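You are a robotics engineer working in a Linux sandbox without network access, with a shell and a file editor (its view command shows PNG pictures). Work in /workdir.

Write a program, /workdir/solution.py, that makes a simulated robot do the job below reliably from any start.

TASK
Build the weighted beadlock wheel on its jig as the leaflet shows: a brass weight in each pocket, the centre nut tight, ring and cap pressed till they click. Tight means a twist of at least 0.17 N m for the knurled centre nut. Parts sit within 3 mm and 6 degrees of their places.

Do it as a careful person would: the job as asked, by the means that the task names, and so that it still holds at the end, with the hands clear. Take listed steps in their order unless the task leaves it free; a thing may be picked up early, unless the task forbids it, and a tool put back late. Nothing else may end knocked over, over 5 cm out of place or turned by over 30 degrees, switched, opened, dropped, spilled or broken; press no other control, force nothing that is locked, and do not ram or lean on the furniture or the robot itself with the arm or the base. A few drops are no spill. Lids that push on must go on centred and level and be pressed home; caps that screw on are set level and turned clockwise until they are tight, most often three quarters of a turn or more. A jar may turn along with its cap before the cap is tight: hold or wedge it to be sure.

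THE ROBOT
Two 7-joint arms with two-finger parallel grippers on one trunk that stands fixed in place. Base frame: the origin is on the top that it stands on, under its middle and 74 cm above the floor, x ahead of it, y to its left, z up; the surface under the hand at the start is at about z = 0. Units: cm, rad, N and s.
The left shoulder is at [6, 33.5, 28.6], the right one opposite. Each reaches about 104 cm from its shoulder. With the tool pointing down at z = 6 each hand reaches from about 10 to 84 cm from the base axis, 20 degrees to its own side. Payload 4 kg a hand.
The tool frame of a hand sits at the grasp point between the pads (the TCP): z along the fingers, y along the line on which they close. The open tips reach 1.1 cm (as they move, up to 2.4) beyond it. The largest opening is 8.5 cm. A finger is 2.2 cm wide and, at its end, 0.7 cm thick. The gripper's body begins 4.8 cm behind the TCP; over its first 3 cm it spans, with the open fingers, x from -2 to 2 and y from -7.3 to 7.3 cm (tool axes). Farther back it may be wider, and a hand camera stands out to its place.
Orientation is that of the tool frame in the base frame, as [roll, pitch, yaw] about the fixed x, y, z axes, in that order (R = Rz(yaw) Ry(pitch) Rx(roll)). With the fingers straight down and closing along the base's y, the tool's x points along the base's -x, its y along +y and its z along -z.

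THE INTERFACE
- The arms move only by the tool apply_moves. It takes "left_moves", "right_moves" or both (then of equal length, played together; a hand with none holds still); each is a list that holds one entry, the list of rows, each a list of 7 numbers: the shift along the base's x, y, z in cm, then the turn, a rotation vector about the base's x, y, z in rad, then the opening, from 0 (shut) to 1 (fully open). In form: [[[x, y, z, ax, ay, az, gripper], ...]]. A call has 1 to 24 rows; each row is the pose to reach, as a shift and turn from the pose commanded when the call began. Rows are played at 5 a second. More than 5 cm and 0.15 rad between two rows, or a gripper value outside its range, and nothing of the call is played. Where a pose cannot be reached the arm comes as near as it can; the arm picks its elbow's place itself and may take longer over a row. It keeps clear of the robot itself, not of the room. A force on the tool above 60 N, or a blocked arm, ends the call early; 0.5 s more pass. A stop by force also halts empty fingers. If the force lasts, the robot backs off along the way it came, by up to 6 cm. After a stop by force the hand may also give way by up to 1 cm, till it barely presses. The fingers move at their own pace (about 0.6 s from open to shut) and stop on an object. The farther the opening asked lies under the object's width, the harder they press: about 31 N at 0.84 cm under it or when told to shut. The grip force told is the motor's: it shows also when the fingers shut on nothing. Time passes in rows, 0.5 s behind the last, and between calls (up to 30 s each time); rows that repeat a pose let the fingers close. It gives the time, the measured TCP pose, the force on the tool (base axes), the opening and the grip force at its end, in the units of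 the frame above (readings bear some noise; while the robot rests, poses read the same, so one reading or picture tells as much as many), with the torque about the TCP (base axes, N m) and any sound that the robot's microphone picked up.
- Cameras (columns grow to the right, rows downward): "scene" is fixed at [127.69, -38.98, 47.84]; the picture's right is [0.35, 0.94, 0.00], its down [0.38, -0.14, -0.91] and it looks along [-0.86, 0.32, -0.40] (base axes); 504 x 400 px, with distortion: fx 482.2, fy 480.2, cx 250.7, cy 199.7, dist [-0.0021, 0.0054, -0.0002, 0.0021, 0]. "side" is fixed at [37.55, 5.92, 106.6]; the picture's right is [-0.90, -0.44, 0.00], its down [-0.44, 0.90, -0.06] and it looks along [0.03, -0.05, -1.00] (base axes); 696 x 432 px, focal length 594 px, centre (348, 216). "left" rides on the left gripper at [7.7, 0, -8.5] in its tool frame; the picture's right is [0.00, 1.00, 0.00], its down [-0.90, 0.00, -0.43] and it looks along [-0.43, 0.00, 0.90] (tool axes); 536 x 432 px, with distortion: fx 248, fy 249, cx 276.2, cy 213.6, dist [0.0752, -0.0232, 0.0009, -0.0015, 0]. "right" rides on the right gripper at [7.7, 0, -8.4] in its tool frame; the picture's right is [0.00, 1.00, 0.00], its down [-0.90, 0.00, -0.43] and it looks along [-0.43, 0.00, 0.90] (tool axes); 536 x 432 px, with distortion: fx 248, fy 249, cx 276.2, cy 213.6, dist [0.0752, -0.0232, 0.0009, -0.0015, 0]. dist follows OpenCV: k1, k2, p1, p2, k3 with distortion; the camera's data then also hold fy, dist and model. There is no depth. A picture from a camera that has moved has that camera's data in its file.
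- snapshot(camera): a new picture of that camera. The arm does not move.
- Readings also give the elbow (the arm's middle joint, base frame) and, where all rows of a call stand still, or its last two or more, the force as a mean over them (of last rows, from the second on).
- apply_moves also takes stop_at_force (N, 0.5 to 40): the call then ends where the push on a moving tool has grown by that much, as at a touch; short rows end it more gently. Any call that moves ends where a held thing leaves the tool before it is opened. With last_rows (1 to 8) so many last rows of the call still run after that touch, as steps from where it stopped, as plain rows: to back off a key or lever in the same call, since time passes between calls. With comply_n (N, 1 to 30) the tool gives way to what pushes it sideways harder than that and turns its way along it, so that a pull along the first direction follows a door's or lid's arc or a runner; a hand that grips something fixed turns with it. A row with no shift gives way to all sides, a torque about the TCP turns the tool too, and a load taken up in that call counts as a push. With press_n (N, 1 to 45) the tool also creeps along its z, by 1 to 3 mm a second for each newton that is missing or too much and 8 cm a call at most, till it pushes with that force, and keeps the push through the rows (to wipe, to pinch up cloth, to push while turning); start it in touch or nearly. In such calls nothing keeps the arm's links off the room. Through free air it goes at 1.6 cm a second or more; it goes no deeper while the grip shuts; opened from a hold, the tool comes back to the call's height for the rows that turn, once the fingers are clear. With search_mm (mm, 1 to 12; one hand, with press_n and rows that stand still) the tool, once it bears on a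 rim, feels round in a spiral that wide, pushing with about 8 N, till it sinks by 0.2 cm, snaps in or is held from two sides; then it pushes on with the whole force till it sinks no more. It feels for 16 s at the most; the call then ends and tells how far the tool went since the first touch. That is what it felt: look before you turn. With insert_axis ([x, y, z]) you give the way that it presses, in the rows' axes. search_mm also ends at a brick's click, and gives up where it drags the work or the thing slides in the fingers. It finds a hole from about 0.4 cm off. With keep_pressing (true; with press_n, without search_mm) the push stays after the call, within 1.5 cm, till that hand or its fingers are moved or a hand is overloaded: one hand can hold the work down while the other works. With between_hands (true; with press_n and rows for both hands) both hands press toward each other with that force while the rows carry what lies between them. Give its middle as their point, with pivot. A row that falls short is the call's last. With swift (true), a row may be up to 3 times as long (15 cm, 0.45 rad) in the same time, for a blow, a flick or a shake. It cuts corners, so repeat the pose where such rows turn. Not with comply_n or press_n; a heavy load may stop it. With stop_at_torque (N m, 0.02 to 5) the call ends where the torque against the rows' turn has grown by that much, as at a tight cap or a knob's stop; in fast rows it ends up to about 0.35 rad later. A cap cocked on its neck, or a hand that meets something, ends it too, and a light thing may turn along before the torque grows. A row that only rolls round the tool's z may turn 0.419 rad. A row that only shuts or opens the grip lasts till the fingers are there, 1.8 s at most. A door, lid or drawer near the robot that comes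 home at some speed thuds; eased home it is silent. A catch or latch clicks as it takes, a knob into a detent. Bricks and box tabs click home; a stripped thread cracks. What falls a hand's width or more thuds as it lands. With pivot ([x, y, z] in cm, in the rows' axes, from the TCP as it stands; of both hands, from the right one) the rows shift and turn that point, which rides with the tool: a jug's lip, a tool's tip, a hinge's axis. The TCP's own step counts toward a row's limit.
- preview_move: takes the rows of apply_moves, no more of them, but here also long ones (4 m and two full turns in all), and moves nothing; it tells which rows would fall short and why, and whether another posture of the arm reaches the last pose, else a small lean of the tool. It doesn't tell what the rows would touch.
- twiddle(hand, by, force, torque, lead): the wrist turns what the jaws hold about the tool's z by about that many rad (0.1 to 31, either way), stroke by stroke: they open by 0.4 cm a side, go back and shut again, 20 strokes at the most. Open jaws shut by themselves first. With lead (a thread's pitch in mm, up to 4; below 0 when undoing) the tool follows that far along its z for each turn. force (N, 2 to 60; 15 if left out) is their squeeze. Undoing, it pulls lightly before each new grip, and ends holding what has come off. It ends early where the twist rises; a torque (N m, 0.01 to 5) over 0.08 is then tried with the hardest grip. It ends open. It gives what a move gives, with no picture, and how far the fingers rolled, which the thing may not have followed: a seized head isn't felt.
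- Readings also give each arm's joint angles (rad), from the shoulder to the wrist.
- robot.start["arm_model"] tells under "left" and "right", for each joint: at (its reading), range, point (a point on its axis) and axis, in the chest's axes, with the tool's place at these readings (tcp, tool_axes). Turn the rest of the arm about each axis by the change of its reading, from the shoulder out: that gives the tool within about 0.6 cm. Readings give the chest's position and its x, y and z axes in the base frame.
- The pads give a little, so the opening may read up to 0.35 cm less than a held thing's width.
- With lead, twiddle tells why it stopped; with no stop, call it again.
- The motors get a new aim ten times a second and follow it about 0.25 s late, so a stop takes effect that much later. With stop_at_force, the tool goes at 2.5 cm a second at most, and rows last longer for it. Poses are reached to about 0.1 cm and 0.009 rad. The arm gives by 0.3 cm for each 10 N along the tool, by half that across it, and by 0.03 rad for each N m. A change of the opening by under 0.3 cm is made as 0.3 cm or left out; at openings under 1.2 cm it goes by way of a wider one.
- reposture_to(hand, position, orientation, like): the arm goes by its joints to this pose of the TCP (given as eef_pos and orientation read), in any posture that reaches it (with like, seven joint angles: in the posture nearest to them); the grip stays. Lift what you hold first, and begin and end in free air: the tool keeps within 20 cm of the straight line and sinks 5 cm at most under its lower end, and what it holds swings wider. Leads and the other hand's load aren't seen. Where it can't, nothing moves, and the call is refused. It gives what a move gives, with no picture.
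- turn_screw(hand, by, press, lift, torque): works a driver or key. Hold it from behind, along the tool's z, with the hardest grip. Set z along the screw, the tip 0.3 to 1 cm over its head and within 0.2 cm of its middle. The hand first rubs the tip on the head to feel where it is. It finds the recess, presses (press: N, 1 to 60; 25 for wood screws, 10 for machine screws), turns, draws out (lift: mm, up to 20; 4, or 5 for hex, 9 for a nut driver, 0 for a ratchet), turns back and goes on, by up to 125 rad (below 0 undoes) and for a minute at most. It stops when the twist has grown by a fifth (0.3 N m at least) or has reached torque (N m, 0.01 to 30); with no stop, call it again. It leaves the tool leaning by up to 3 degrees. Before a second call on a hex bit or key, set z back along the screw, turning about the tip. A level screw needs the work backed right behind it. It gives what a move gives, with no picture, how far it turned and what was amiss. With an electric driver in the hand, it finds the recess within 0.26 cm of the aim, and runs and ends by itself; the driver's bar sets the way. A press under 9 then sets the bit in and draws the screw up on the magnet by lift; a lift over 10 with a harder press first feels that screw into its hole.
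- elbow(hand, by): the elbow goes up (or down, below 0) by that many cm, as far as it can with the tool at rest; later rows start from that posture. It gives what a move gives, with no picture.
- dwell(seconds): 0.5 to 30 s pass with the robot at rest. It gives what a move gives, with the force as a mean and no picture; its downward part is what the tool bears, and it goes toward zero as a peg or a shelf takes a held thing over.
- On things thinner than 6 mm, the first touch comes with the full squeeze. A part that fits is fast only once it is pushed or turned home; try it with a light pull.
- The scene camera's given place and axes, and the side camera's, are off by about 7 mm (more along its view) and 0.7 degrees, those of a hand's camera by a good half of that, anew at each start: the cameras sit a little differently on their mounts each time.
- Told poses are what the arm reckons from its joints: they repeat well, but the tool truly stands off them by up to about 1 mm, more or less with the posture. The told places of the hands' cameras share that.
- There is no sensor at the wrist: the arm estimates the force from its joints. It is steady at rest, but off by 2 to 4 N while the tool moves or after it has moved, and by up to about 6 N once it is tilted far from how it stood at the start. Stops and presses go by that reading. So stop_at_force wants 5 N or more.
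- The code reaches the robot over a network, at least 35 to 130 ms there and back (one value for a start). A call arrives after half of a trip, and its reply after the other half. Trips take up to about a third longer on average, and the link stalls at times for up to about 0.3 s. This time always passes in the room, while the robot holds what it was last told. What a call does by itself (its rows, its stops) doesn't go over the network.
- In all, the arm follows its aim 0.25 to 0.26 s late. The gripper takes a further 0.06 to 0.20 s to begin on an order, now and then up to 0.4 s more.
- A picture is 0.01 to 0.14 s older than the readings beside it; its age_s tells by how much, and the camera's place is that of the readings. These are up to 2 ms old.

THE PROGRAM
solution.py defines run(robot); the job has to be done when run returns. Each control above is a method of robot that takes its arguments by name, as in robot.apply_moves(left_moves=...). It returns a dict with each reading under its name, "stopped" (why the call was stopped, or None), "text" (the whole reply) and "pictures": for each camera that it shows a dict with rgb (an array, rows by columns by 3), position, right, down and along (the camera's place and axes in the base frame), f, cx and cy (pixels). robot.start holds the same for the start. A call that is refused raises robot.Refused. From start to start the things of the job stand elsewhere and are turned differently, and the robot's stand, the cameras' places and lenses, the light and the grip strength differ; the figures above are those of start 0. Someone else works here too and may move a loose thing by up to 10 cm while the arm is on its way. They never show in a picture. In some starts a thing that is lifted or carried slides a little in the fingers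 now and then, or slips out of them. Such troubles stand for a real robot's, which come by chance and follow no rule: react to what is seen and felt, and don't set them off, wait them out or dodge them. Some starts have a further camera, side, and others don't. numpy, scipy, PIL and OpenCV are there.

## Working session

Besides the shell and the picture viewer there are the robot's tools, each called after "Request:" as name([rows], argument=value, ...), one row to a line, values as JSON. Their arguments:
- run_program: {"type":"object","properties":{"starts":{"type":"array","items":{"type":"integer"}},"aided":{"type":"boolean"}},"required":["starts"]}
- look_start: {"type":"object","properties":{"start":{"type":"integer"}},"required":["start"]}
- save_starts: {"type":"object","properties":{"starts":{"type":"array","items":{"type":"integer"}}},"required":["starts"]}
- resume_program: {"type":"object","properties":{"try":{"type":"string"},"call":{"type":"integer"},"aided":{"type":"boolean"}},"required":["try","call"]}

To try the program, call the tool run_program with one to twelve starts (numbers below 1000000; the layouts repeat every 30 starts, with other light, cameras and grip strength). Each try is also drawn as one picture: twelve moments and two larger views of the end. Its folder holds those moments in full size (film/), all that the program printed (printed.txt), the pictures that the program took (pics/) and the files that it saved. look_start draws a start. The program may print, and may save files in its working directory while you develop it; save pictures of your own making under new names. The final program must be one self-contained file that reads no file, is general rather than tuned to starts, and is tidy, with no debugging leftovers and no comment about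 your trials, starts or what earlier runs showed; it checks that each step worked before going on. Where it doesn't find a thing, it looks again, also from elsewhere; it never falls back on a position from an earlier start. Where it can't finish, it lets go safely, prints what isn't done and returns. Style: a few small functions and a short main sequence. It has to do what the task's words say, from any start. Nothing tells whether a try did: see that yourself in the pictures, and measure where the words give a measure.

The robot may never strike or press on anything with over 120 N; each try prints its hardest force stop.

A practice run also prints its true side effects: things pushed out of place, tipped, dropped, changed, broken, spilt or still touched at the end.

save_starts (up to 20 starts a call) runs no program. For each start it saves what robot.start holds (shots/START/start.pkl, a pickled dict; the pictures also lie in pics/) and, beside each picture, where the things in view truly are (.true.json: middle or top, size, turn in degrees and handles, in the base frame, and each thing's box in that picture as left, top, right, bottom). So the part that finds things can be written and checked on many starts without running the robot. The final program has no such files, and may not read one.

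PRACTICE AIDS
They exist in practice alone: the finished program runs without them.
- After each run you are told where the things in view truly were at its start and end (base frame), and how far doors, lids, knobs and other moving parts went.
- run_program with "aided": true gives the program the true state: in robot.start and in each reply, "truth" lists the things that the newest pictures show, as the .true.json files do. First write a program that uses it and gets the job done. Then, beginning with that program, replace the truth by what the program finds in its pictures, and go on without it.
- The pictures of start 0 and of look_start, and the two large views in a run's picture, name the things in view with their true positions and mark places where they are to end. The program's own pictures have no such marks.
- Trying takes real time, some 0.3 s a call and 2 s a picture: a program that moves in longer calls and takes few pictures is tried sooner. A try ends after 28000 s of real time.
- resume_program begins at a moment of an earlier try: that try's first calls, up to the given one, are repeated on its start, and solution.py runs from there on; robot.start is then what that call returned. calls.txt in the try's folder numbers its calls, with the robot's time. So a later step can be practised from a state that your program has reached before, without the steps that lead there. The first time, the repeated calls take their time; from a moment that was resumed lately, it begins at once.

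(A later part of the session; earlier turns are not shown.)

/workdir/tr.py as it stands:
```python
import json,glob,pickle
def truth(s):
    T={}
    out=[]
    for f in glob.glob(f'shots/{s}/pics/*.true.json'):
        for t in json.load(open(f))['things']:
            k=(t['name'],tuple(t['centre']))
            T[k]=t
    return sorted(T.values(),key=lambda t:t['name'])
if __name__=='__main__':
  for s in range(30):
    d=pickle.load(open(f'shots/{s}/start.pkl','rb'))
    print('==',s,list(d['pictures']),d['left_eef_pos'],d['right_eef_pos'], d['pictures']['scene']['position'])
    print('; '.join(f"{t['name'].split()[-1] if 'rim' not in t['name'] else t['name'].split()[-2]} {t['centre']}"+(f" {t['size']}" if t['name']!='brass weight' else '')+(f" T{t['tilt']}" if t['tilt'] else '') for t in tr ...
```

```bash
cd /workdir && cat src/b_view.py src/c_survey.py src/d_fit.py
```

```text
# ---------------------------------------------------------------- pictures

class View:
    """A hand camera's picture with the place that it was taken from."""

    def __init__(self, picture, arm):
        self.picture, self.arm = picture, arm
        self.rgb = picture['rgb'].astype(np.float32)
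        self.tone = np.sqrt(cv2.GaussianBlur(self.rgb, (0, 0), 0.7) + 4)
        self.hand = arm.position, arm.axes, arm.opening
        self.correct(arm.mount)

    def correct(self, mount):
        """Applies the shift and turn by which the camera sits off its told place."""
        axes = np.array([self.picture[name] for name in ('right', 'down', 'along')]).T
        self.eye = self.picture['position'] + axes @ mount[:3]
        self.axes = axes @ Rotation.from_rotvec(mount[3:]).as_matrix()
        return self

    def project(self, points):
        lens = self.picture
        local = (points - self.eye) @ self.axes
        x, y = (local[..., i] / np.maximum(local[..., 2], 1e-3) for i in (0, 1))
        k1, k2, p1, p2, k3 = lens.get('dist', np.zeros(5))
        r2 = np.minimum(x * x + y * y, 2.5)
        gain = 1 + r2 * (k1 + r2 * (k2 + r2 * k3))
        column = lens['f'] * (x * gain + 2 * p1 * x * y + p2 * (r2 + 2 * x * x)) + lens['cx']
        row = lens.get('fy', lens['f']) * (y * gain + p1 * (r2 + 2 * y * y) + 2 * p2 * x * y) + lens['cy']
        return np.clip(np.stack([column, row], -1), -1e4, 1e4)

    def sample(self, image, pixels):
        flat = pixels.reshape(-1, pixels.shape[-2], 2).astype(np.float32)
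        values = cv2.remap(image, flat, None, cv2.INTER_LINEAR)
        return values.reshape(pixels.shape[:-1] + image.shape[2:])

    @cached_property
    def colours(self):
        """How well each pixel suits each of COLOURS, judged against the blue of the mat."""
        log = np.log(cv2.GaussianBlur(self.rgb, (0, 0), 0.6) + 8)
        top = log[:CLEAR_ROWS:3, ::3].reshape(-1, 3)
        top = top[top.mean(1) >= min(4.2, np.median(top.mean(1)))]
        blueness = top[:, 2] - top[:, 0]
        matlike = abs(blueness - np.percentile(blueness, 85, method='lower')) < 0.1
        r, g, b = np.moveaxis(log - np.median(top[matlike], 0), -1, 0)
        warmth, light = r - b, (r + g + b) / 3
        brass = ramp(g - b - 1.5 * (r - g), 0.03, 0.18) * ramp(warmth, 0.35, 0.6)
        red = ramp(r - g, 0.5, 0.8)
        wood = ramp(warmth, 0.55, 0.75) * (1 - brass) * (1 - red)
        blue = ramp(warmth, -0.25, -0.6)
        mat = ramp(abs(warmth), 0.16, 0.09) * ramp(light, -1.0, -0.7)
        grey = ramp(warmth, 0.6, 0.45) * (1 - blue) * (1 - mat) * (1 - brass)
        maps = mat, brass, wood, red, blue, grey * ramp(light, -0.3, -0.6), grey * ramp(light, -0.6, -0.3)
        return dict(zip(COLOURS, (m.astype(np.float32) for m in maps)))


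def ramp(values, zero, one):
    return np.clip((values - zero) / (one - zero), 0, 1)


def overlay(views, grid, z):
    """The views' mean opinion on the colour at each grid point, were it at height z."""
    points = (grid + z * UP).astype(np.float32)
    sums, total = dict.fromkeys(COLOURS, 0), 1e-3
    for view in views:
        pixels = view.project(points)
        ray = points - view.eye
        weight = (abs(ray[..., 2]) / 40) * (1600 / (ray * ray).sum(-1)) ** 1.5
        weight *= view.sample(np.ones_like(view.rgb[:CLEAR_ROWS, :, 0]), pixels) > 0.99
        total = total + weight
        for name in COLOURS:
            sums[name] = sums[name] + weight * view.sample(view.colours[name], pixels)
    return {name: (sums[name] / (total + 0.3 * (name != 'mat'))).astype(np.float32) for name in COLOURS}


# ---------------------------------------------------------------- the table as a whole

def ring_mean(image, inner, outer):
    steps = np.arange(-int(outer / CELL), int(outer / CELL) + 1) * CELL
    radius = np.hypot(*np.meshgrid(steps, steps))
    kernel = ((radius >= inner) & (radius <= outer)).astype(np.float32)
    return cv2.filter2D(image, -1, kernel / kernel.sum())


def clearing(free):
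    """Each cell's distance from the nearest cell that is not free."""
    return ndimage.distance_transform_edt(free) * CELL


def cell(points):
    index = np.rint((np.asarray(points)[..., :2] - GRID[0, 0, :2]) / CELL).astype(int)
    return tuple(np.moveaxis(np.clip(index, 0, np.array(GRID.shape[:2]) - 1), -1, 0))


class Survey:
    """What a set of views from high up shows: the mat, the wood, what stands tall, likely places of parts."""

    def __init__(self, views, heights=(0, 0.8, 1.6, 2.6, 3.8)):
        self.layers = {z: overlay(views, GRID, z) for z in heights}
        self.mat = self.layers[0]['mat'] > 0.3
        robot = (apart(GRID, [0, 0]) < 5.8) | (apart(abs(GRID), [6, 33.2]) < 5.2) | (GRID[..., 0] < -3)
        self.tall = (clearing(clearing(~self.mat) <= 8) < 11.5) & ~self.mat
        self.table = ~self.tall & ~robot

    @property
    def wood(self):
        return self.table & (self.layers[0.8]['wood'] + self.layers[1.6]['wood'] > 0.8)

    def shows_mat(self, place):
        return self.mat[apart(GRID, place) < 8].mean() > 0.4

    def likeness(self, signs):
        score = self.table.astype(np.float32)
        for colours, z, inner, outer in signs:
            score *= ring_mean(sum(self.layers[z][colour] for colour in colours), inner, outer)
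        return score

    def candidates(self, name, count, taken):
        """The likeliest places of a part, away from the things that are accounted for."""
        score, found = self.likeness(PARTS[name].signs), []
        for thing in taken:
            if not (name == 'weight' and thing.name == 'jig'):
                score[apart(GRID, thing.position) < thing.part.radius + 0.4 * PARTS[name].radius] = 0
        while len(found) < count and score.max() > 0.12:
            best = np.unravel_index(score.argmax(), score.shape)
            found.append(Thing(name, GRID[best] + 2.2 * UP * (name == 'ring'), quality=float(score[best])))
            score[apart(GRID, GRID[best]) < PARTS[name].radius + 1] = 0
        return found


# ---------------------------------------------------------------- fitting a part's shape to close views

def circle(radius, z, spacing):
    count = int(np.clip(2 * np.pi * radius / spacing, 6, 160))
    angles = np.arange(count) * 2 * np.pi / count
    return radius * heading(angles) + z * UP, heading(angles + np.pi / 2)


def in_sight(thing, view, local):
    """Which points of a thing neither it nor the fingers hide from the camera."""
    eye = (view.eye - thing.position) @ thing.frame
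    rays = (eye - local) / np.linalg.norm(eye - local, axis=1, keepdims=True)
    path = local[:, None] + rays[:, None] * np.geomspace(0.1, 7, 45)[:, None]
    radius, z = np.hypot(path[..., 0], path[..., 1]), path[..., 2]
    position, axes, opening = view.hand
    hidden = hand_gap(thing.position + path @ thing.frame.T, position, axes, hand_boxes(opening)[:3]) < -0.02
    for inner, outer, bottom, top in thing.part.profile:
        hidden |= (radius >= inner + 0.02 * (inner > 0)) & (radius < outer - 0.02) & (z > bottom) & (z < top)
    pixels = view.project(thing.position + local @ thing.frame.T)
    return ~hidden.any(1) & (pixels > 4).all(1) & (pixels < np.array(view.rgb.shape[1::-1]) - 5).all(1)


def outline(thing, view):
    """The edges of a thing that a view should show: points from its position, and their normals in the picture."""
    eye = (view.eye - thing.position) @ thing.frame
    lines = []
    for inner, outer, bottom, top in thing.part.profile:
        lines += [circle(outer, top, 0.15), circle(outer, bottom, 0.3)] + [circle(inner, top, 0.15)] * (inner > 0)
        if np.hypot(*eye[:2]) > 2 * outer:
            z = np.arange(bottom + 0.15, top - 0.1, 0.15)[:, None]
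            for turn in np.array([-1, 1]) * np.arccos(outer / np.hypot(*eye[:2])):
                lines.append((outer * heading(np.arctan2(eye[1], eye[0]) + turn) + z * UP, 0 * z + UP))
    local, tangents = map(np.vstack, zip(*lines))
    seen = in_sight(thing, view, local)
    points, tangents = local[seen] @ thing.frame.T, tangents[seen] @ thing.frame.T
    along = view.project(thing.position + points + 0.05 * tangents) - view.project(thing.position + points)
    return points, along[:, ::-1] * [1, -1] / (np.linalg.norm(along, axis=1, keepdims=True) + 1e-9)


def skin(thing, view):
    """Points on the faces of a thing that a view should show, from its position."""
    local = np.vstack([circle(radius, z, 0.4)[0] for inner, outer, bottom, top in thing.part.profile
                       for radius, z in (((inner + outer) / 2, top), (outer, (bottom + top) / 2))])
    return local[in_sight(thing, view, local)] @ thing.frame.T


def contrast(view, pixels, normals):
    """How much more the picture changes across an edge than along it."""
    def change(step):
        return np.linalg.norm(view.sample(view.tone, pixels + step) - view.sample(view.tone, pixels - step), axis=-1)
    return np.maximum(change(normals) - change(normals[..., ::-1] * [1, -1]), 0)


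def nearest_edges(view, points, normals, reach):
    """For each point the strongest edge within reach pixels, and its strength."""
    steps = np.arange(-reach, reach + 0.01, 0.25)
    pixels = view.project(points)
    strength = contrast(view, pixels[:, None] + normals[:, None] * steps[:, None], normals[:, None])
    strength = ndimage.gaussian_filter1d(strength, 1.5, axis=1)
    peak = np.clip(strength.argmax(1), 1, len(steps) - 2)
    before, top, after = (strength[np.arange(len(peak)), peak + i] for i in (-1, 0, 1))
    offset = steps[peak] + 0.125 * np.clip((after - before) / (2 * top - before - after + 1e-9), -2, 2)
    return pixels + normals * offset[:, None], top * (top >= np.maximum(before, after))


def match(thing, views, shifts):
    """How well edges and colour agree with the views, for each of some shifts of a thing."""
    edges, hues = [np.zeros((len(shifts), 1))], [np.zeros((len(shifts), 1))]
    origins = (thing.position + shifts)[:, None]
    for view in views:
        (points, normals), faces = outline(thing, view), skin(thing, view)
        if len(points) and len(faces):
            strength = contrast(view, view.project(origins + points), normals)
            edges.append(strength / (strength + EDGE))
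            hues.append(view.sample(sum(view.colours[c] for c in thing.part.colours), view.project(origins + faces)))
    return np.hstack(edges).mean(1) * np.hstack(hues).mean(1)


def sweep(thing, views, steps, span):
    """The best fitting pose on a grid of shifts round a thing."""
    counts = [np.arange(-int(s / 0.12), int(s / 0.12) + 1) * 0.12 for s in span]
    shifts = np.stack(np.meshgrid(*counts), -1).reshape(-1, len(span)) @ np.array(steps)
    score = match(thing, views, shifts)
    return Thing(thing.name, thing.position + shifts[score.argmax()], thing.axis, score.max())


def refine(thing, views, shifts, turns=()):
    """Draws a thing's outline onto the edges nearby, by the given shifts and turns about its middle."""
    shifts, turns = np.reshape(shifts, (-1, 3)), np.reshape(turns, (-1, 3))

    def moved(x, points):
        turn = Rotation.from_rotvec(x[len(shifts):] @ turns / 2)
        return thing.middle + x[:len(shifts)] @ shifts + turn.apply(points - thing.middle)

    def errors(x):
        return np.concatenate([x] + [((view.project(moved(x, points)) - pixels) * normals).sum(1) * trust
                                     for view, points, normals, pixels, trust in pairs])

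    for reach in (2.5, 1.5, 1.5):
        pairs = []
        for view in views:
            points, normals = outline(thing, view)
            if len(points):
                pixels, strength = nearest_edges(view, thing.position + points, normals, reach)
                pairs.append((view, thing.position + points, normals, pixels, strength / (strength + EDGE)))
        x = least_squares(errors, np.zeros(len(shifts) + len(turns)), loss='soft_l1', f_scale=0.2).x
        position, ahead = moved(x, np.array([thing.position, thing.position + thing.axis]))
        thing = Thing(thing.name, position, ahead - position)
    thing.quality = match(thing, views, np.zeros((1, 3)))[0]
    return thing


def lying(thing, direction):
    """A weight or the hub on its side, round the same middle."""
    if thing.name == 'hub':
        axis = np.cos(0.115) * heading(direction) - np.sin(0.115) * UP
        return Thing('hub', at_height(thing.position, 1.32) - 1.2 * axis * [1, 1, 0], axis)
    return Thing(thing.name, at_height(thing.middle, 0.55) - 1.1 * heading(direction), heading(direction))


def recognise(guess, views):
    """The part and pose that best explain close views of a place."""
    names = ['inner rim', 'outer rim'] if guess.name.endswith('rim') else [guess.name]
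    levels = {'weight': (0, 0.8, 1.2), 'ring': (0, 2.2)}.get(guess.name, (0, 0.8))
    starts = [Thing(name, at_height(guess.position, z)) for name in names for z in levels]
    if guess.name in ('weight', 'hub'):
        starts += [lying(guess, direction) for direction in np.arange(0, 6.2, np.pi / 12)]
    thing = max((sweep(start, views, np.eye(3)[:2], (1.2, 1.2)) for start in starts), key=lambda t: t.quality)
    if thing.upright:
        return refine(thing, views, np.eye(3)[:2])
    return refine(thing, views, np.eye(3)[:2], UP)


def calibrate(arm, views, jig):
    """Finds how the hand's camera sits, and where this arm has the jig, from the far rim of the jig's base."""
    rim, tangents = circle(4.8, 0.8, 0.25)

    def errors(x):
        return np.concatenate([x[:3] * 0.75, x[3:6] * 40] + [
            ((view.correct(x[:6]).project(at_height(x[6:], 0) + points) - pixels) * normals).sum(1)
            for view, points, normals, pixels in pairs])

    x = np.r_[arm.mount, jig[:2]]
    for reach in (16, 10, 6, 3, 2):
        pairs, centre = [], at_height(x[6:], 0)
        for view in views:
            pixels = view.correct(x[:6]).project(centre + rim)
            normals = (view.project(centre + rim + 0.05 * tangents) - pixels)[:, ::-1] * [1, -1]
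            normals /= np.linalg.norm(normals, axis=1, keepdims=True) + 1e-9
            pixels, strength = nearest_edges(view, centre + rim, normals, reach)
            use = (strength > EDGE / 2) & (((view.eye - centre - rim) * rim)[:, :2].sum(1) < 0)
            use &= in_sight(Thing('jig', centre), view, rim)
            pairs.append((view, rim[use], normals[use], pixels[use]))
        x = least_squares(errors, x, loss='soft_l1', f_scale=0.3, x_scale=[1, 1, 1, 0.05, 0.05, 0.05, 1, 1]).x
    return x[:6], at_height(x[6:], 0), np.median(abs(errors(x)))
```

```bash
cd /workdir && cat src/e_plan.py src/f_bench.py
```

```text
# ---------------------------------------------------------------- keeping clear

def hand_boxes(opening):
    """The hand as boxes that run on backward from their ends: x from, x to, |y| from, |y| to, z of the end."""
    half, tip = opening / 2, tip_reach(opening)
    return [(-1.1, 1.1, half, half + 0.7, tip), (-1.1, 1.1, half, half + 1.3, tip - 0.6),
            (-2, 2, half, half + 3, tip - 3.7), (-2, 2, 0, 7.3, -4.8), (-4.6, 4.6, 0, 4.6, -7.8),
            (0, 10, 0, 2.5, -6.5), (-6.5, 0, 0, 3, -12), (-9, 9, 0, 4.6, -17)]


def hand_gap(points, position, axes, boxes):
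    x, y, z = np.moveaxis((points - position) @ axes, -1, 0)
    gaps = []
    for back, front, inner, outer, end in boxes:
        out = np.array([np.maximum(back - x, x - front), np.maximum(inner - abs(y), abs(y) - outer), z - end])
        gaps.append(np.linalg.norm(np.maximum(out, 0), axis=0) + np.minimum(out.max(0), 0))
    return np.min(gaps, 0)


def balls(points, radius):
    return np.c_[points, np.full(len(points), radius)]


def balls_of(thing):
    """A thing as small balls: x, y, z, radius."""
    local = np.vstack([circle(radius, z, 0.3)[0] for inner, outer, bottom, top in thing.part.profile
                       for radius, z in [(r, top) for r in np.arange(outer, inner, -0.8)]
                       + [(outer, z) for z in np.arange(bottom, top, 0.7)]])
    return balls(thing.position + local @ thing.frame.T, 0)


def robot_balls():
    """The mast with its foot and plate, and the two arms' columns."""
    foot = np.vstack([circle(4.2, z, 0.6)[0] for z in (1, 2, 3.2)] + [circle(3.3, z, 0.6)[0] for z in (5, 7)])
    plate = np.array([[x, y, 9.5] for x in np.arange(-9, 6.6, 0.7) for y in np.linspace(-1.8, 1.8, 7)])
    pole = np.linspace([0, 0, 10], [-15, 0, 70], 40)
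    columns = np.vstack([np.linspace([6, y, 0], [6, y, 22], 15) for y in (-33.2, 33.2)])
    return np.vstack([balls(foot, 1), balls(plate, 1.3), balls(pole, 2), balls(columns, 4.9)])


def scenery_balls(survey, jig):
    """The wooden pieces, and what stands tall as a slope that rises away from the jig like the leaflet."""
    cells = GRID[::4, ::4][survey.tall[::4, ::4]]
    toward = (jig - cells) / np.linalg.norm(jig - cells, axis=1, keepdims=True)
    depth = sum(survey.tall[cell(cells + toward * step)] for step in range(16))
    wood = GRID[::2, ::2][survey.wood[::2, ::2]]
    return np.vstack([balls(cells + 1.7 * depth[:, None] * UP, 0.5), balls(wood + 1.9 * UP, 0.3)])


def links(arm, position, axes, slack=0.0):
    """Shoulder, elbow and wrist for a pose of the hand, or None where the arm does not reach it with ease."""
    wrist = position - WRIST * axes[:, 2]
    span = np.linalg.norm(wrist - arm.shoulder)
    if apart(wrist, arm.shoulder) < 25.6 - slack or span > 71.5 + slack:
        return None
    along, hinge = (wrist - arm.shoulder) / span, heading(arm.outward(wrist) + np.pi / 2)
    share = (42.1 ** 2 - 31.4 ** 2 + span ** 2) / (2 * span)
    elbow = arm.shoulder + share * along + np.sqrt(42.1 ** 2 - share ** 2) * np.cross(along, hinge)
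    bend = np.cross(wrist - elbow, axes[:, 2])
    twist = np.arctan2(np.linalg.norm(np.cross(bend, hinge)), bend @ hinge)
    roll = np.arctan2(bend @ axes[:, 0], -bend @ axes[:, 1])
    return (arm.shoulder, elbow, wrist) if twist < 1.15 + 0.3 * slack and abs(roll) < 2.5 + 0.8 * slack else None


def link_points(joints):
    return np.vstack([np.linspace(a, b, 9)[1:] for a, b in zip(joints, joints[1:])])


def room(arm, position, axes, opening, obstacles, load=None, slack=0.0):
    """The least gap that hand, load and arm leave to table and obstacles, up to 3 cm; -9 if out of reach."""
    joints, boxes = links(arm, position, axes, slack), hand_boxes(opening)
    if joints is None:
        return -9.0
    near = obstacles[apart(obstacles, position - 8 * axes[:, 2]) < 20]
    high = obstacles[(obstacles[:, 2] > 15) & (apart(obstacles, arm.shoulder) > 1)][::2]
    gaps = [hand_gap(near[:, :3], position, axes, boxes) - near[:, 3],
            cdist(link_points(joints), high[:, :3]) - high[:, 3] - 5,
            [position[2] + axes[2] @ [x, 0, box[4]] for box in boxes[2:] for x in box[:2]]]
    if load:
        body = balls_of(Thing(load.name, position + axes @ load.position, axes @ load.axis))[::5]
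        gaps.append(cdist(body[:, :3], near[:, :3]) - near[:, 3])
    return min(np.min(gap, initial=3) for gap in gaps)


# ---------------------------------------------------------------- the bench

class Bench:
    """The two arms and what is known of the table."""

    def __init__(self, robot):
        self.arms = [Arm(robot, 'left'), Arm(robot, 'right')]
        self.active = self.arms[1]
        self.survey, self.jig, self.scenery = None, None, robot_balls()
        self.loose, self.built = [], []
        self.phase, self.empty = 0.0, []  # directions of the inner rim's first pocket and of its empty ones

    def other(self, arm):
        return self.arms[arm is self.arms[0]]

    def serves_jig(self, arm):
        return 27.5 < apart(arm.shoulder, self.jig) < 66

    def wanted(self, name):
        return ORDER.count(name) - sum(thing.name == name for thing in self.built)

    def parking(self, arm):
        """Out to the side where the mat goes on; else a wall may be there, and the arm points ahead."""
        aside = arm.station(34, 0.8, 36)
        return aside if self.survey and self.survey.shows_mat(aside) else arm.station(34, 0.0, 36)

    def obstacles(self, arm, but=None):
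        idle = self.other(arm)
        place = self.parking(idle)
        joints = *links(idle, place, tool_axes(idle.outward(place))), place + 3 * UP
        return np.vstack([self.scenery, balls(link_points(joints), 6)]
                         + [balls_of(thing) for thing in self.loose + self.built if thing is not but])

    def park(self, arm):
        place = self.parking(arm)
        if np.linalg.norm(arm.position - place) > 2:
            arm.asked = 4.0
            self.swing(arm, place, arm.outward(place))

    def travel(self, arm, position, yaw, tilt=0.0):
        self.park(self.other(arm))
        self.active = arm
        self.swing(arm, position, yaw, tilt)

    def swing(self, arm, position, yaw, tilt=0.0):
        """Goes to a pose by the lowest way that is clear."""
        obstacles, opening, best = self.obstacles(arm), max(arm.opening, arm.asked), (0.2, None)
        for height in (0, 9, 12, 15, 18, 22, 28, 35):
            poses = arm.route(position, yaw, tilt, height)
            gaps = [room(arm, *pose, opening, obstacles, arm.load, slack=1) for pose in poses]
            best = max(best, (min(gaps) + 1.5 - min(gaps[0], gaps[-1], 1.5), poses), key=lambda way: way[0])
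            if best[0] > 1.4:
                break
        if best[1] is None or not arm.play(best[1]):
            raise Failed(f'the {arm.hand} arm found no way to {position.round()}')

    def overview(self, shift=0.0):
        """Views from high up, farther out only where the nearer ones show the mat."""
        views = []
        for arm in self.active, self.other(self.active):
            for radius, swing, turns in STATIONS:
                place = arm.station(radius, swing, 33)
                if len(turns) == 3 or Survey(views, heights=[0]).shows_mat(place):
                    for turn in turns:
                        self.travel(arm, place, arm.outward(place) + turn + shift)
                        views.append(arm.look())
        return views

    def take_stock(self, views):
        self.survey = Survey(views)
        if self.jig is None:
            self.jig = self.survey.candidates('jig', 1, [])[0].position
            self.built = [Thing('jig', self.jig)]
        self.scenery = np.vstack([robot_balls(), scenery_balls(self.survey, self.jig)])
        self.loose = []
        for name in 'tyre', 'hub', 'disc', 'ring', 'cap', 'plate', 'inner rim', 'outer rim', 'nut', 'weight':
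            self.loose += self.survey.candidates(name, self.wanted(name), self.loose + self.built)

    def calibrate(self, arm):
        obstacles, views = self.obstacles(arm), []
        for turn in (-2.2, -0.75, 0.75, 2.2):
            yaw = arm.outward(self.jig) + turn
            for back, aside, z in ((0, 0, 11), (6, 5 * np.sign(turn), 15)):
                places = [self.jig + tool_axes(yaw) @ [-back, -aside, -z - more] + away * heading(yaw - turn)
                          for more in (0, 3, 6, 10) for away in (0, 3, 6, 9)]
                for place in [p for p in places if room(arm, p, tool_axes(yaw), arm.opening, obstacles) > 1.5][:1]:
                    self.travel(arm, place, yaw)
                    views.append(arm.look())
        arm.mount, arm.jig, error = calibrate(arm, views, self.jig)
        if error > 0.5:
            raise Failed('the jig was not found')

    def prepare(self):
        """Surveys the table and calibrates both hand cameras on the jig."""
        for arm in self.arms:
            arm.asked = 4.0
            arm.line(at_height(arm.position, 34))
        for arm in sorted(self.arms, key=lambda arm: -arm.side * arm.position[1]):
            arm.play(arm.route(self.parking(arm), 0))
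        views = self.overview()
        self.take_stock(views)
        for arm in self.active, self.other(self.active):
            self.calibrate(arm)
        self.jig = self.built[0].position = self.active.jig
        self.take_stock([view.correct(view.arm.mount) for view in views])

    def viewpoint(self, thing, arms, turn):
        """A free pose from which a thing shows well, the wrist turned about as asked."""
        options = [(6 * abs(tilt) + 0.3 * distance + 2 * abs(t - turn) + self.bother(arm, thing),
                    arm, arm.outward(thing.position) + t, tilt, distance)
                   for arm in arms for t in np.arange(-2.4, 2.5, 0.3) for tilt in (0, -0.25, 0.25, -0.5, 0.5)
                   for distance in (6, 10, 14, 19, 25)]
        obstacles = {arm: self.obstacles(arm) for arm in arms}
        for _, arm, yaw, tilt, distance in sorted(options, key=lambda option: option[0]):
            axes = tool_axes(yaw, tilt)
            place = at_height(thing.middle, 3) - axes @ [1, 0, distance]
            if room(arm, place, axes, max(arm.opening, 4), obstacles[arm]) > 1.5:
                return arm, place, yaw, tilt
        raise Failed(f'the {thing.name} is out of reach')

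    def bother(self, arm, thing):
        """A cost for changing arms and for reaching over to the other arm's side."""
        return 0.5 * (arm is not self.active) + 0.1 * max(-arm.side * thing.position[1] - 12, 0)

    def close_views(self, thing):
        arm, views = self.viewpoint(thing, self.arms, 0)[0], []
        for turn in (-1.2, 1.2) if wrap(arm.yaw - arm.outward(arm.position)) < 0 else (1.2, -1.2):
            arm.asked = 4.0
            self.travel(*self.viewpoint(thing, [arm], turn))
            views.append(arm.look())
        return views

    def inspect(self, guess):
        """Looks closely at a likely place, and corrects what is known of it and of its neighbours."""
        views = self.close_views(guess)
        thing = recognise(guess, views)
        self.loose.remove(guess)
        for i, other in enumerate(self.loose):
            if other.name == thing.name != guess.name:
                self.loose[i] = Thing(guess.name, other.position)
            elif apart(other.position, guess.position) < 6 + other.part.radius:
                better = recognise(other, views)
                self.loose[i] = better if better.quality > FOUND and better.name == other.name else other
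        if thing.quality < FOUND:
            return None
        self.loose.append(thing)
        if thing.name == 'disc' and not self.weights_on(thing):
            weight = sweep(Thing('weight', thing.position + 0.7 * UP), views, np.eye(3)[:2], (2.4, 2.4))
            weight = refine(weight, views, np.eye(3)[:2])
            self.loose += [weight] * bool(weight.quality > 0.3)
        return thing

    def weights_on(self, thing, margin=0.0):
        return [other for other in self.loose
                if other.name == 'weight' and apart(other.middle, thing.position) < thing.part.radius + margin]

    def awkwardness(self, thing):
        """Things by the mast and things on their sides are left till there is more room."""
        return 9 * max(16 - apart(thing.position, [0, 0]), 0) + 99 * (not thing.upright) + self.bother(self.active, thing) \
            - self.active.side * thing.position[1]

    def find(self, name):
        """A part's exact pose; where it is not at its likely places, the table is surveyed again."""
        for shift in (0.3, -0.3, None):
            while guesses := [thing for thing in self.loose if thing.name == name]:
                thing = self.inspect(min(guesses, key=self.awkwardness))
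                if thing and thing.name == name:
                    return thing
            if shift:
                self.take_stock(self.overview(shift))
        raise Failed(f'the {name} was not found')
```

```bash
cd /workdir && cat src/g_handle.py src/h_build.py
```

```text
# ---------------------------------------------------------------- picking up and putting down

@dataclass
class Grasp:
    arm: Arm
    yaw: float
    tilt: float
    offset: float  # of the part from the pads' middle
    side: int      # on which side of the fingers a part lies that is gripped by its wall
    gap: float     # by which the fingers open wider than the part

    @property
    def axes(self):
        return tool_axes(self.yaw, self.tilt)

    def upright_tilt(self, thing):
        """The tilt at which the hand would hold the thing upright."""
        return self.tilt - np.arctan2(thing.axis @ heading(self.yaw), thing.axis[2])

    def position(self, thing):
        """Where the TCP goes so that the pads cover the thing and their lower corners stay clear."""
        part, x = thing.part, self.offset + 0.7 * np.clip(self.tilt / 0.5, -1, 1)

        def corner(tilt):
            return 1.1 * abs(np.sin(tilt)) - x * np.sin(tilt)
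        point = thing.position + thing.axis * max(part.tip, part.floor + corner(self.upright_tilt(thing)))
        if abs(thing.axis[2]) < 0.5:
            point[2] = max(point[2] - 0.4, 0.1 + corner(self.tilt))
        return point - self.axes @ [x, self.side * part.wall, tip_reach(part.width)]


def grasps(bench, thing):
    """All grasps of a thing with their costs: plain ones are cheapest, since the part then goes straight in."""
    direction = np.arctan2(thing.axis[1], thing.axis[0])
    for arm in bench.arms:
        if thing.upright:
            poses = [(arm.outward(thing.position) + turn, tilt, 0.4 * abs(turn) + 10 * abs(tilt) + 4 * bool(tilt))
                     for turn in np.arange(-23, 24) * 0.13 for tilt in (0, -0.2, 0.2, -0.35, 0.35, -0.5, 0.5, 0.62)]
        else:
            lean = np.arccos(thing.axis[2])
            poses = [(yaw, tilt, 10 * (not -0.98 < tilt - sign * lean < 0.63) + abs(tilt) + abs(tilt - sign * lean))
                     for yaw, sign in ((direction, 1), (direction + np.pi, -1))
                     for tilt in (0, -0.25, 0.25, -0.5, 0.6, -0.97)]
        offsets = (0, -0.55, 0.55) if thing.name == 'weight' and thing.upright else (0,)
        base = bench.bother(arm, thing) + 4 * (not bench.serves_jig(arm))
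        for (yaw, tilt, cost), offset, side in product(poses, offsets, (1, -1) if thing.part.wall else (1,)):
            if not (offset and tilt):
                yield base + cost + 7 * abs(offset), arm, yaw, tilt, offset, side


def plan_grasp(bench, thing):
    obstacles = {arm: bench.obstacles(arm, but=thing) for arm in bench.arms}
    best = np.inf, None
    for cost, arm, yaw, tilt, offset, side in sorted(grasps(bench, thing), key=lambda option: option[0]):
        if cost >= best[0]:
            break
        for gap in (1.1, 0.6):
            grasp = Grasp(arm, yaw, tilt, offset, side, gap)
            place, width = grasp.position(thing), thing.part.width
            free = room(arm, place, grasp.axes, width + gap, obstacles[arm])
            if free > 0.05:
                free = min(free, room(arm, place, grasp.axes, width, obstacles[arm]))
                total = cost + (1.1 - gap) * 2 + 2 * max(1 - free, 0) + 20 * max(0.35 - free, 0)
                best = min(best, (total if free > 0.05 else np.inf, grasp), key=lambda option: option[0])
    return best[1]


def pick(bench, thing, grasp):
    arm, axes, part = grasp.arm, grasp.axes, thing.part
    arm.asked = part.width + grasp.gap
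    bench.travel(arm, backed_off(grasp.position(thing), axes, 4), grasp.yaw, grasp.tilt)
    view = arm.look()
    seen = refine(sweep(thing, [view], np.eye(3)[:2], (0.25, 0.25)), [view], np.eye(3)[:2])
    if seen.quality < 0.6 * thing.quality:
        raise Failed(f'the {thing.name} has moved')
    place = grasp.position(seen)
    arm.line(backed_off(place, axes, 2), axes)
    if not arm.feel(place, axes, 0.4) and np.linalg.norm(arm.position - place) > 0.2:
        arm.back_off(5)
        raise Failed(f'the fingers met something beside the {thing.name}')
    arm.settle(place, axes)
    arm.open_to(0)
    if abs(arm.opening - part.width + 0.05) > 0.3:
        arm.let_go()
        arm.back_off(5)
        raise Failed(f'the fingers missed the {thing.name}')
    arm.take_in(seen)
    arm.load.position[1] = grasp.side * part.wall
    bench.loose.remove(thing)
    arm.back_off(6.5)


def check_load(arm):
    """Looks at the part in the fingers and notes where it is, should it have slid."""
    view, held = arm.look(), arm.held
    across, closing, along = arm.axes.T
    seen = sweep(held, [view], [across, along], (0.25, 0.25))
    seen = refine(seen, [view], [across, along], closing)
    return seen


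def upright_tilt(arm):
    return np.arctan2(-arm.load.axis[0], -arm.load.axis[2])


def free_spots(bench, radius):
    """Places on the bare mat that an arm which serves the jig reaches from above, the nearest first."""
    spots = GRID[::6, ::6][clearing(bench.survey.mat & bench.survey.table)[::6, ::6] > radius + 2.5]
    spots = spots[apart(spots, bench.jig) > radius + 9]
    for thing in bench.loose:
        spots = spots[apart(spots, thing.middle) > radius + max(thing.part.radius, thing.part.height / 2) + 3]
    reach = [apart(spots, arm.shoulder) for arm in bench.arms if bench.serves_jig(arm)]
    spots = spots[np.any([(r > 28 + radius) & (r < 66) for r in reach], 0) & (spots[:, 0] > 15)]
    return spots[np.argsort(apart(spots, bench.active.position) + apart(spots, bench.jig))]


def plan_put_down(bench, arm):
    """A free place and a pose of the hand that stands the load there, upright if the hand can lean so far."""
    load, obstacles = arm.load, bench.obstacles(arm)
    stands = -1.0 < upright_tilt(arm) < 0.66
    tilt = upright_tilt(arm) if stands else arm.tilt
    for spot, turn in product(free_spots(bench, load.part.radius)[:150], sorted(np.arange(-2.4, 2.5, 0.4), key=abs)):
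        yaw = arm.outward(spot) + turn
        axes = tool_axes(yaw, tilt)
        thing = Thing(load.name, spot, axes @ load.axis)
        thing.position = spot - UP * balls_of(thing)[:, 2].min() * (not stands)
        place = thing.position - axes @ load.position
        if room(arm, place, axes, arm.opening + 1, obstacles) > 1.5:
            grasp = None if stands else plan_grasp(bench, thing)
            if stands or grasp and -0.98 < grasp.upright_tilt(thing) < 0.63:
                return place, yaw, tilt
    raise Failed(f'there is no free place for the {load.name}')


def put_down(bench, arm):
    place, yaw, tilt = plan_put_down(bench, arm)
    bench.travel(arm, place + 5 * UP, yaw, tilt)
    arm.line(place + 1.2 * UP, tool_axes(yaw, tilt))
    arm.feel(place - 0.6 * UP, tool_axes(yaw, tilt), 0.15)
    thing = arm.held
    arm.let_go()
    arm.back_off(6)
    bench.loose.append(thing)


def fetch(bench, name):
    """Takes a part upright in a plain grip; one that allows no such grip is first moved to a free place."""
    for _ in range(6):
        thing = bench.find(name)
        grasp = None if name == 'disc' and bench.weights_on(thing) else plan_grasp(bench, thing)
        if grasp is None:
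            make_room(bench, thing)
            continue
        pick(bench, thing, grasp)
        if thing.upright and not grasp.tilt and not grasp.offset and bench.serves_jig(grasp.arm):
            return grasp.arm
        put_down(bench, grasp.arm)
    raise Failed(f'the {name} could not be brought into a good grip')


def make_room(bench, thing):
    """Moves the nearest loose thing away from one that cannot be gripped."""
    for other in sorted(bench.loose, key=lambda other: apart(other.position, thing.position) - other.part.radius):
        if other is not thing and apart(other.position, thing.position) < 16 and move_aside(bench, other):
            return
    raise Failed(f'the {thing.name} cannot be gripped where it is')


def move_aside(bench, guess):
    """Tells whether the place is clear now."""
    thing = bench.inspect(guess) if guess in bench.loose else None
    grasp = thing and plan_grasp(bench, thing)
    if grasp:
        pick(bench, thing, grasp)
        put_down(bench, grasp.arm)
    return bool(grasp or not thing)


# ---------------------------------------------------------------- building

def bring_over(bench, arm, target, yaws):
    """Carries the load upright to stand over a point; gives the tool's axes there."""
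    obstacles = bench.obstacles(arm)

    def pose(yaw):
        axes = tool_axes(yaw, upright_tilt(arm))
        return target - axes @ arm.load.position, axes
    yaw = max(yaws, key=lambda yaw: min(room(arm, *pose(yaw), arm.opening + 1, obstacles), 0.3))
    bench.travel(arm, pose(yaw)[0], yaw, upright_tilt(arm))
    check_load(arm)
    arm.settle(*pose(yaw))
    return pose(yaw)[1]


def lower(arm, target, axes, slack=0.15):
    """Lowers the load to a point, feeling round for the way where it is stopped; tells whether it got there."""
    place = target - axes @ arm.load.position
    for _ in range(4):
        arm.feel(place - 0.15 * UP, axes)
        if arm.position[2] < place[2] + slack:
            return True
        arm.press(10, search_mm=3)
        place = at_height(arm.position, place[2])
    return arm.position[2] < place[2] + slack


def release(bench, arm, gap=0.9):
    bench.built.append(arm.held)
    arm.let_go(gap)
    arm.line(at_height(arm.position, max(15, arm.position[2] + 2)), step=2)


def round_yaws(arm):
    return arm.outward(arm.jig) + np.array([0, 0.8, -0.8, 1.6, -1.6])


def set_on(bench, arm):
    """Threads the load over the shaft and down to its seat."""
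    part = arm.load.part
    axes = bring_over(bench, arm, at_height(arm.jig, max(SHAFT_TOP, part.seat) + 0.8), round_yaws(arm))
    if not lower(arm, at_height(arm.jig, part.seat), axes):
        raise Failed(f'the {arm.load.name} did not go down to its seat')


def fit_plain(bench, arm):
    set_on(bench, arm)
    release(bench, arm)


def fit_hub(bench, arm):
    """Turns the hub on the socket under a light push till its hex foot drops in."""
    seat = at_height(arm.jig, arm.load.part.seat)
    axes = bring_over(bench, arm, seat + 2.5 * UP, round_yaws(arm))
    for attempt in range(6):
        aim = seat + 0.08 * heading(attempt * 1.26) * bool(attempt)
        arm.settle(aim + 1.1 * UP - axes @ arm.load.position, axes)
        arm.feel(aim + 0.3 * UP - axes @ arm.load.position, axes, 0.1)
        if arm.held.position[2] > seat[2] + 0.5:
            turns = [Rotation.from_rotvec(UP * a).as_matrix() @ axes for a in np.linspace(0.05, 1.2, 24) * (-1) ** attempt]
            arm.play([(at_height(aim - turned @ arm.load.position, arm.position[2]), turned) for turned in turns],
                     press_n=6, stop_at_torque=0.1)
            axes = tool_axes(arm.yaw, upright_tilt(arm))
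        if arm.held.position[2] < seat[2] + 0.6 and lower(arm, seat, axes):
            return release(bench, arm)
    raise Failed('the hub did not go into its socket')


def pocket(arm, angle, z):
    return at_height(arm.jig, z) + 1.55 * heading(angle)


def look_down(bench, arm, z=13):
    """A view from straight over the jig."""
    obstacles = bench.obstacles(arm)
    for yaw in sorted(arm.outward(arm.jig) + np.arange(-2.4, 2.5, 0.2), key=lambda yaw: abs(wrap(yaw - arm.yaw))):
        place = at_height(arm.jig, z) - 7.7 * heading(yaw)
        if room(arm, place, tool_axes(yaw), arm.opening, obstacles) > 1.5:
            bench.travel(arm, place, yaw)
            return arm.look()
    raise Failed('the jig cannot be seen from above')


def read_pockets(bench, arm):
    """Finds how the inner rim is turned and which of its pockets hold a weight."""
    view = look_down(bench, arm)
    edge, _ = circle(0.55, 0, 0.1)
    angles = bench.phase + np.linspace(-np.pi / 6, np.pi / 6, 121)[:, None] + np.arange(6) * np.pi / 3
    strengths = []
    for z in (5.8, 6.6):
        centres = pocket(arm, angles, z)[:, :, None]
        pixels = view.project(centres + edge)
        normals = pixels - view.project(centres)
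        strength = contrast(view, pixels, normals / np.linalg.norm(normals, axis=-1, keepdims=True))
        strengths.append((strength / (strength + 3 * EDGE)).mean(-1))
    angles = angles[ndimage.gaussian_filter1d(np.max(strengths, 0).mean(1), 2).argmax()]
    brass = view.sample(view.colours['brass'], view.project(pocket(arm, angles, 6.6)[:, None] + 0.8 * edge)).mean(1)
    bench.phase = angles[0]
    bench.built = [thing for thing in bench.built if thing.name != 'weight']
    bench.built += [Thing('weight', pocket(arm, angle, 4.4)) for angle in angles[brass > 0.3]]
    bench.empty = angles[brass <= 0.3]


def fit_inner_rim(bench, arm):
    fit_plain(bench, arm)
    read_pockets(bench, arm)


def fit_weight(bench, arm):
    """Sets a weight part way into an empty pocket, the fingers to either side of the shaft's way, and lets it drop."""
    angle, before = bench.empty[0], len(bench.empty)
    axes = bring_over(bench, arm, pocket(arm, angle, 7.6), [angle, angle + np.pi])
    if not lower(arm, pocket(arm, angle, 5.35), axes):
        raise Failed('a weight did not go into its pocket')
    release(bench, arm, 0.6)
    read_pockets(bench, arm)
    if len(bench.empty) >= before:
        raise Failed('a weight did not stay in its pocket')


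def fit_ring(bench, arm):
    """Lays the ring on and presses it home with the fingertips."""
    fit_plain(bench, arm)
    arm.open_to(4.5)
    for turn, force in ((0, 22), (1.5, 28), (-0.8, 35)):
        axes = tool_axes(arm.outward(arm.jig) + turn)
        arm.line(at_height(arm.jig, 12.4), axes)
        arm.feel(at_height(arm.jig, 10.9), axes, 0.15)
        snapped = arm.told('snap')
        arm.press(force, rows=10)
        snapped |= arm.told('snap')
        arm.line(at_height(arm.jig, 14), axes)
        if snapped:
            return
    raise Failed('the ring did not click')


def fit_nut(bench, arm):
    set_on(bench, arm)
    lowest = arm.position[2] - 0.75
    bench.built.append(arm.held)
    arm.load, tight = None, 0
    for _ in range(9):
        arm.reading = arm.robot.twiddle(hand=arm.hand, by=12.5, lead=1.25, force=15, torque=0.25 + 0.04 * tight)
        tight += arm.told('rose to the torque')
        arm.asked = 3.6
        arm.line(at_height(arm.jig, max(arm.position[2], lowest)), tool_axes(arm.yaw))
        if tight == 2:
            break
    arm.line(at_height(arm.jig, 15), step=2)
    if not tight:
        raise Failed('the nut did not come tight')


def fit_cap(bench, arm):
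    axes = bring_over(bench, arm, at_height(arm.jig, 11.3), round_yaws(arm))
    arm.feel(at_height(arm.jig, 9.9) - axes @ arm.load.position, axes, 0.15)
    for options in {}, {'search_mm': 3}:
        if not arm.told('snap'):
            arm.press(16, **options)
    if not arm.told('snap'):
        raise Failed('the cap did not click')
    release(bench, arm)


FITTING = {'hub': fit_hub, 'inner rim': fit_inner_rim, 'weight': fit_weight,
           'ring': fit_ring, 'nut': fit_nut, 'cap': fit_cap}


def clear_jig(bench):
    while weights := bench.weights_on(bench.built[0], margin=0.3):
        if not move_aside(bench, weights[0]):
            make_room(bench, bench.loose[-1])


def build(bench, name):
    FITTING.get(name, fit_plain)(bench, fetch(bench, name))


def recover(bench):
    """Draws the hands back after a step that failed, and puts down what they hold."""
    for arm in bench.arms:
        if arm.load:
            arm.line(arm.position + UP * max(SHAFT_TOP + 1 - arm.held.position[2], 0), step=1)
            put_down(bench, arm)


def persist(bench, step, *arguments):
    for tries_left in (3, 2, 1, 0):
        try:
            return step(bench, *arguments)
        except Failed as trouble:
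            if not tries_left:
                raise
            print(f'Trying again: {trouble}.')
            recover(bench)


def run(robot):
    bench = Bench(robot)
    try:
        bench.prepare()
        persist(bench, clear_jig)
        for name in ORDER:
            persist(bench, build, name)
        print('The wheel is built.')
    except (Failed, robot.Refused) as trouble:
        missing = [name for name in dict.fromkeys(ORDER) if bench.wanted(name)]
        print(f'Stopped, as {trouble}. Not done: {", ".join(missing)}.')
    for arm in bench.arms:
        bench.park(arm)
```

```bash
cd /workdir && cat dev_hook.py dev.py
```

```text
import sys,pickle,traceback,time
NM={'hex hub':'hub','brass disc':'disc','inner rim':'inner rim','trail tyre':'tyre','retaining plate':'plate','spoked outer rim':'outer rim','brass weight':'weight','beadlock ring':'ring','knurled centre nut':'nut','hub cap':'cap','leaflet':'leaflet','weight block':'block','ring rest':'rest'}
LOG=[]; TAG=['']; ST=dict(t=0,calls=0,truth=None,bench=None)
_print=print
def print(*a): _print(f"[{ST['t']:.0f}s c{ST['calls']} v{len(LOG)}]",*a)
def _look(self):
    r=self.robot.snapshot(camera=self.hand); p=dict(r['pictures'][self.hand]); v=View(p,self); ST['truth']=r.get('truth')
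    LOG.append(dict(tag=TAG[0],hand=self.hand,jpg=cv2.imencode('.png',p['rgb'])[1],pic={k:x for k,x in p.items() if k!='rgb'},pose=v.hand,truth=r.get('truth'),time=ST['t'],load=self.load and (self.load.name,self.load.position.copy(),self.load.axis.copy())))
    return v
Arm.look=_look
STD=('time_s','left_','right_','chest','left joints allow','right joints allow')
class Timed:
    def __init__(s,r): s._r=r; s.start=r.start; s.Refused=r.Refused; s.t0=time.time()
    def __getattr__(s,n):
        f=getattr(s._r,n)
        def g(**k):
            ST['calls']+=1; r=f(**k); ST['t']=r.get('time_s',ST['t'])
            if n!='snapshot':
                h=k.get('hand') or ('left' if 'left_moves' in k else 'right')
                ex=[l.replace('the force on the tool changed by as much as was asked','F').split('; the commanded pose')[0][:230] for l in r['text'].split('\n') if l and not l.startswith(STD)]
                if ex or 'press_n' in k: print('    ~',n if n!='apply_moves' else '',h[0],{a:b for a,b in k.items() if not a.endswith('moves') and a not in('hand','stop_at_force')} or '',r[h+'_eef_pos'],'F',r[h+'_wrist_force'],ex,r[h+'_joint angles'] if 'reach' in r['text'] else '')
            return r
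        return g
def terr(t):
    if not ST['truth'] or t is None: return ''
    c=[x for x in ST['truth'] if NM[x['name']]==t.name]
    if not c: return 'notruth'
    x=min(c,key=lambda x:np.linalg.norm(x['centre']-t.middle)); return f"err{t.middle-x['centre']}"+(f" T{x['tilt']}" if x['tilt'] else '')
def sh(t): return 'None' if t is None else f"{t.name}{t.position}"+('' if t.axis[2]>.999 else f" ax{t.axis}")+f" q{t.quality:.2f}"
def hook(owner,name,before=None,after=None,tag=None):
    f=owner[name] if isinstance(owner,dict) else getattr(owner,name)
    def g(*a,**k):
        old=TAG[0]
        if tag: TAG[0]=tag(*a)
        if before: print(before(*a))
        try: r=f(*a,**k)
        finally: TAG[0]=old
        if after: print(after(r,*a))
        return r
    if isinstance(owner,dict): owner[name]=g
    else: setattr(owner,name,g)
G=globals()
hook(Bench,'overview',tag=lambda *a:'survey' if not LOG else f'survey{len(LOG)}')
hook(Bench,'take_stock',after=lambda r,b,v:'stock '+' '.join(f"{t.name}{t.position[:2].round()}{t.quality:.2f}" for t in b.loose))
hook(Bench,'calibrate',tag=lambda *a:'cal',after=lambda r,b,a:f"cal {a.hand} {a.mount*[1,1,1,57,57,57]} {a.jig}")
hook(Bench,'inspect',tag=lambda b,g:f'close {g.name} {len(LOG)} {g.position[0]:.2f} {g.position[1]:.2f} {g.position[2]:.2f}',after=lambda r,b,g:f"  inspect {g.name}{g.position[:2]} -> {sh(r)} {terr(r)}")
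hook(G,'pick',tag=lambda b,t,g:f'hover {t.name}',after=lambda r,b,t,g:f"  picked {g.arm.hand} rel{wrap(g.yaw-g.arm.outward(t.position)):.1f} tilt{g.tilt} off{g.offset} gap{g.gap} o{g.arm.opening} load {sh(g.arm.load)}")
def _cl(r,arm):
    return f"  inhand {sh(r)} d{(r.position-ST['held'].position)@arm.axes} ax{(r.axis@arm.axes)[:2]} {terr(ST['held'])} o{arm.opening}"
hook(G,'check_load',tag=lambda a:(ST.update(held=a.held),f'inhand {a.load.name}')[1],after=_cl)
hook(G,'put_down',after=lambda r,b,a:f"  put down {sh(b.loose[-1])}")
hook(G,'lower',after=lambda r,a,t,*k:f"  lower {r} {a.held.position-t}")
hook(G,'read_pockets',tag=lambda *a:'pockets',after=lambda r,b,a:f"  pockets phase {np.degrees(b.phase):.1f} empty {len(b.empty)} true "+str([x['yaw']%60 for x in ST['truth'] or [] if x['name']=='inner rim']))
hook(G,'build',before=lambda b,n:f'== {n}')
_init=Bench.__init__
def _i(s,r): _init(s,r); ST['bench']=s
Bench.__init__=_i
_run=run
def run(robot):
    sys.stdout=open('log.txt','w',buffering=1); np.set_printoptions(precision=2,suppress=True,linewidth=200)
    r=Timed(robot)
    try: _run(r)
    except Exception: print(traceback.format_exc())
    b=ST['bench']; pickle.dump(dict(views=LOG,mount={a.hand:a.mount for a in b.arms},jig={a.hand:a.jig for a in b.arms}),open('views.pkl','wb'))
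    print('wall',round(time.time()-r.t0),'cpu',round(time.process_time()))
import pickle,glob,sys,time,types,numpy as np,cv2
from tr import truth
np.set_printoptions(precision=2,suppress=True,linewidth=200)
for f in sorted(glob.glob('src/*.py')): exec(compile(open(f).read(),f,'exec'))
NM={'hex hub':'hub','brass disc':'disc','inner rim':'inner rim','trail tyre':'tyre','retaining plate':'plate','spoked outer rim':'outer rim','brass weight':'weight','beadlock ring':'ring','knurled centre nut':'nut','hub cap':'cap','leaflet':'leaflet','weight block':'block','ring rest':'rest'}
def put(arm,pos,axes,opening):
    h=arm.hand; arm.reading={h+'_eef_pos':list(pos),h+'_orientation':list(Rotation.from_matrix(axes).as_euler('xyz')),h+'_opening':opening,h+'_joint angles':[0]*7,'text':''}
    arm.reading[h+'_joint angles'][6]=-arm.side*wrap(arm.yaw-arm.outward(pos-31*axes[:,2]))
def fake_bench():
    return Bench(types.SimpleNamespace(start={'left_opening':4,'right_opening':4}))
class Run:
    def __init__(s,d):
        s.D=pickle.load(open(d+'/views.pkl','rb')); s.B=fake_bench(); s.A={a.hand:a for a in s.B.arms}; s.L=s.D['views']
        for h,a in s.A.items(): a.mount=s.D['mount'][h]; a.jig=s.D['jig'][h]
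        s.T=[(NM[t['name']],np.array(t['centre']),t) for t in truth(int(d.split('start')[-1])%30)]
    def view(s,i):
        e=s.L[i]; a=s.A[e['hand']]; put(a,*e['pose']); v=View(dict(e['pic'],rgb=cv2.imdecode(e['jpg'],1)),a); v.truth=e['truth']; v.tag=e['tag']; v.index=i; return v
    def views(s,tag): return [s.view(i) for i,e in enumerate(s.L) if e['tag']==tag]
    def tags(s): return list(dict.fromkeys(e['tag'] for e in s.L))
def draw(view,things,zoom=4,half=45,centre=None,raw=False):
    c=view.project(things[0].middle if centre is None else centre); M=np.array([[zoom,0,zoom*(half-c[0])],[0,zoom,zoom*(half-c[1])]],float)
    im=cv2.warpAffine(np.clip(255*(view.rgb/255)**0.75,0,255).astype(np.uint8),M,(int(2*half*zoom),)*2,flags=cv2.INTER_CUBIC)[:,:,::-1].copy()
    for t in ([] if raw else things):
        for u in view.project(t.position+outline(t,view)[0]):
            p=((u-c+half)*zoom).round().astype(int)
            if (p>=0).all() and (p<im.shape[0]-1).all(): im[p[1]:p[1]+2,p[0]:p[0]+2]=(255,0,255)
    return im
def sheet(ims,n,f='pics/a.png'):
    ims=list(ims)+[ims[0]*0]*(-len(ims)%n); cv2.imwrite(f,np.vstack([np.hstack(ims[i:i+n]) for i in range(0,len(ims),n)]))
```

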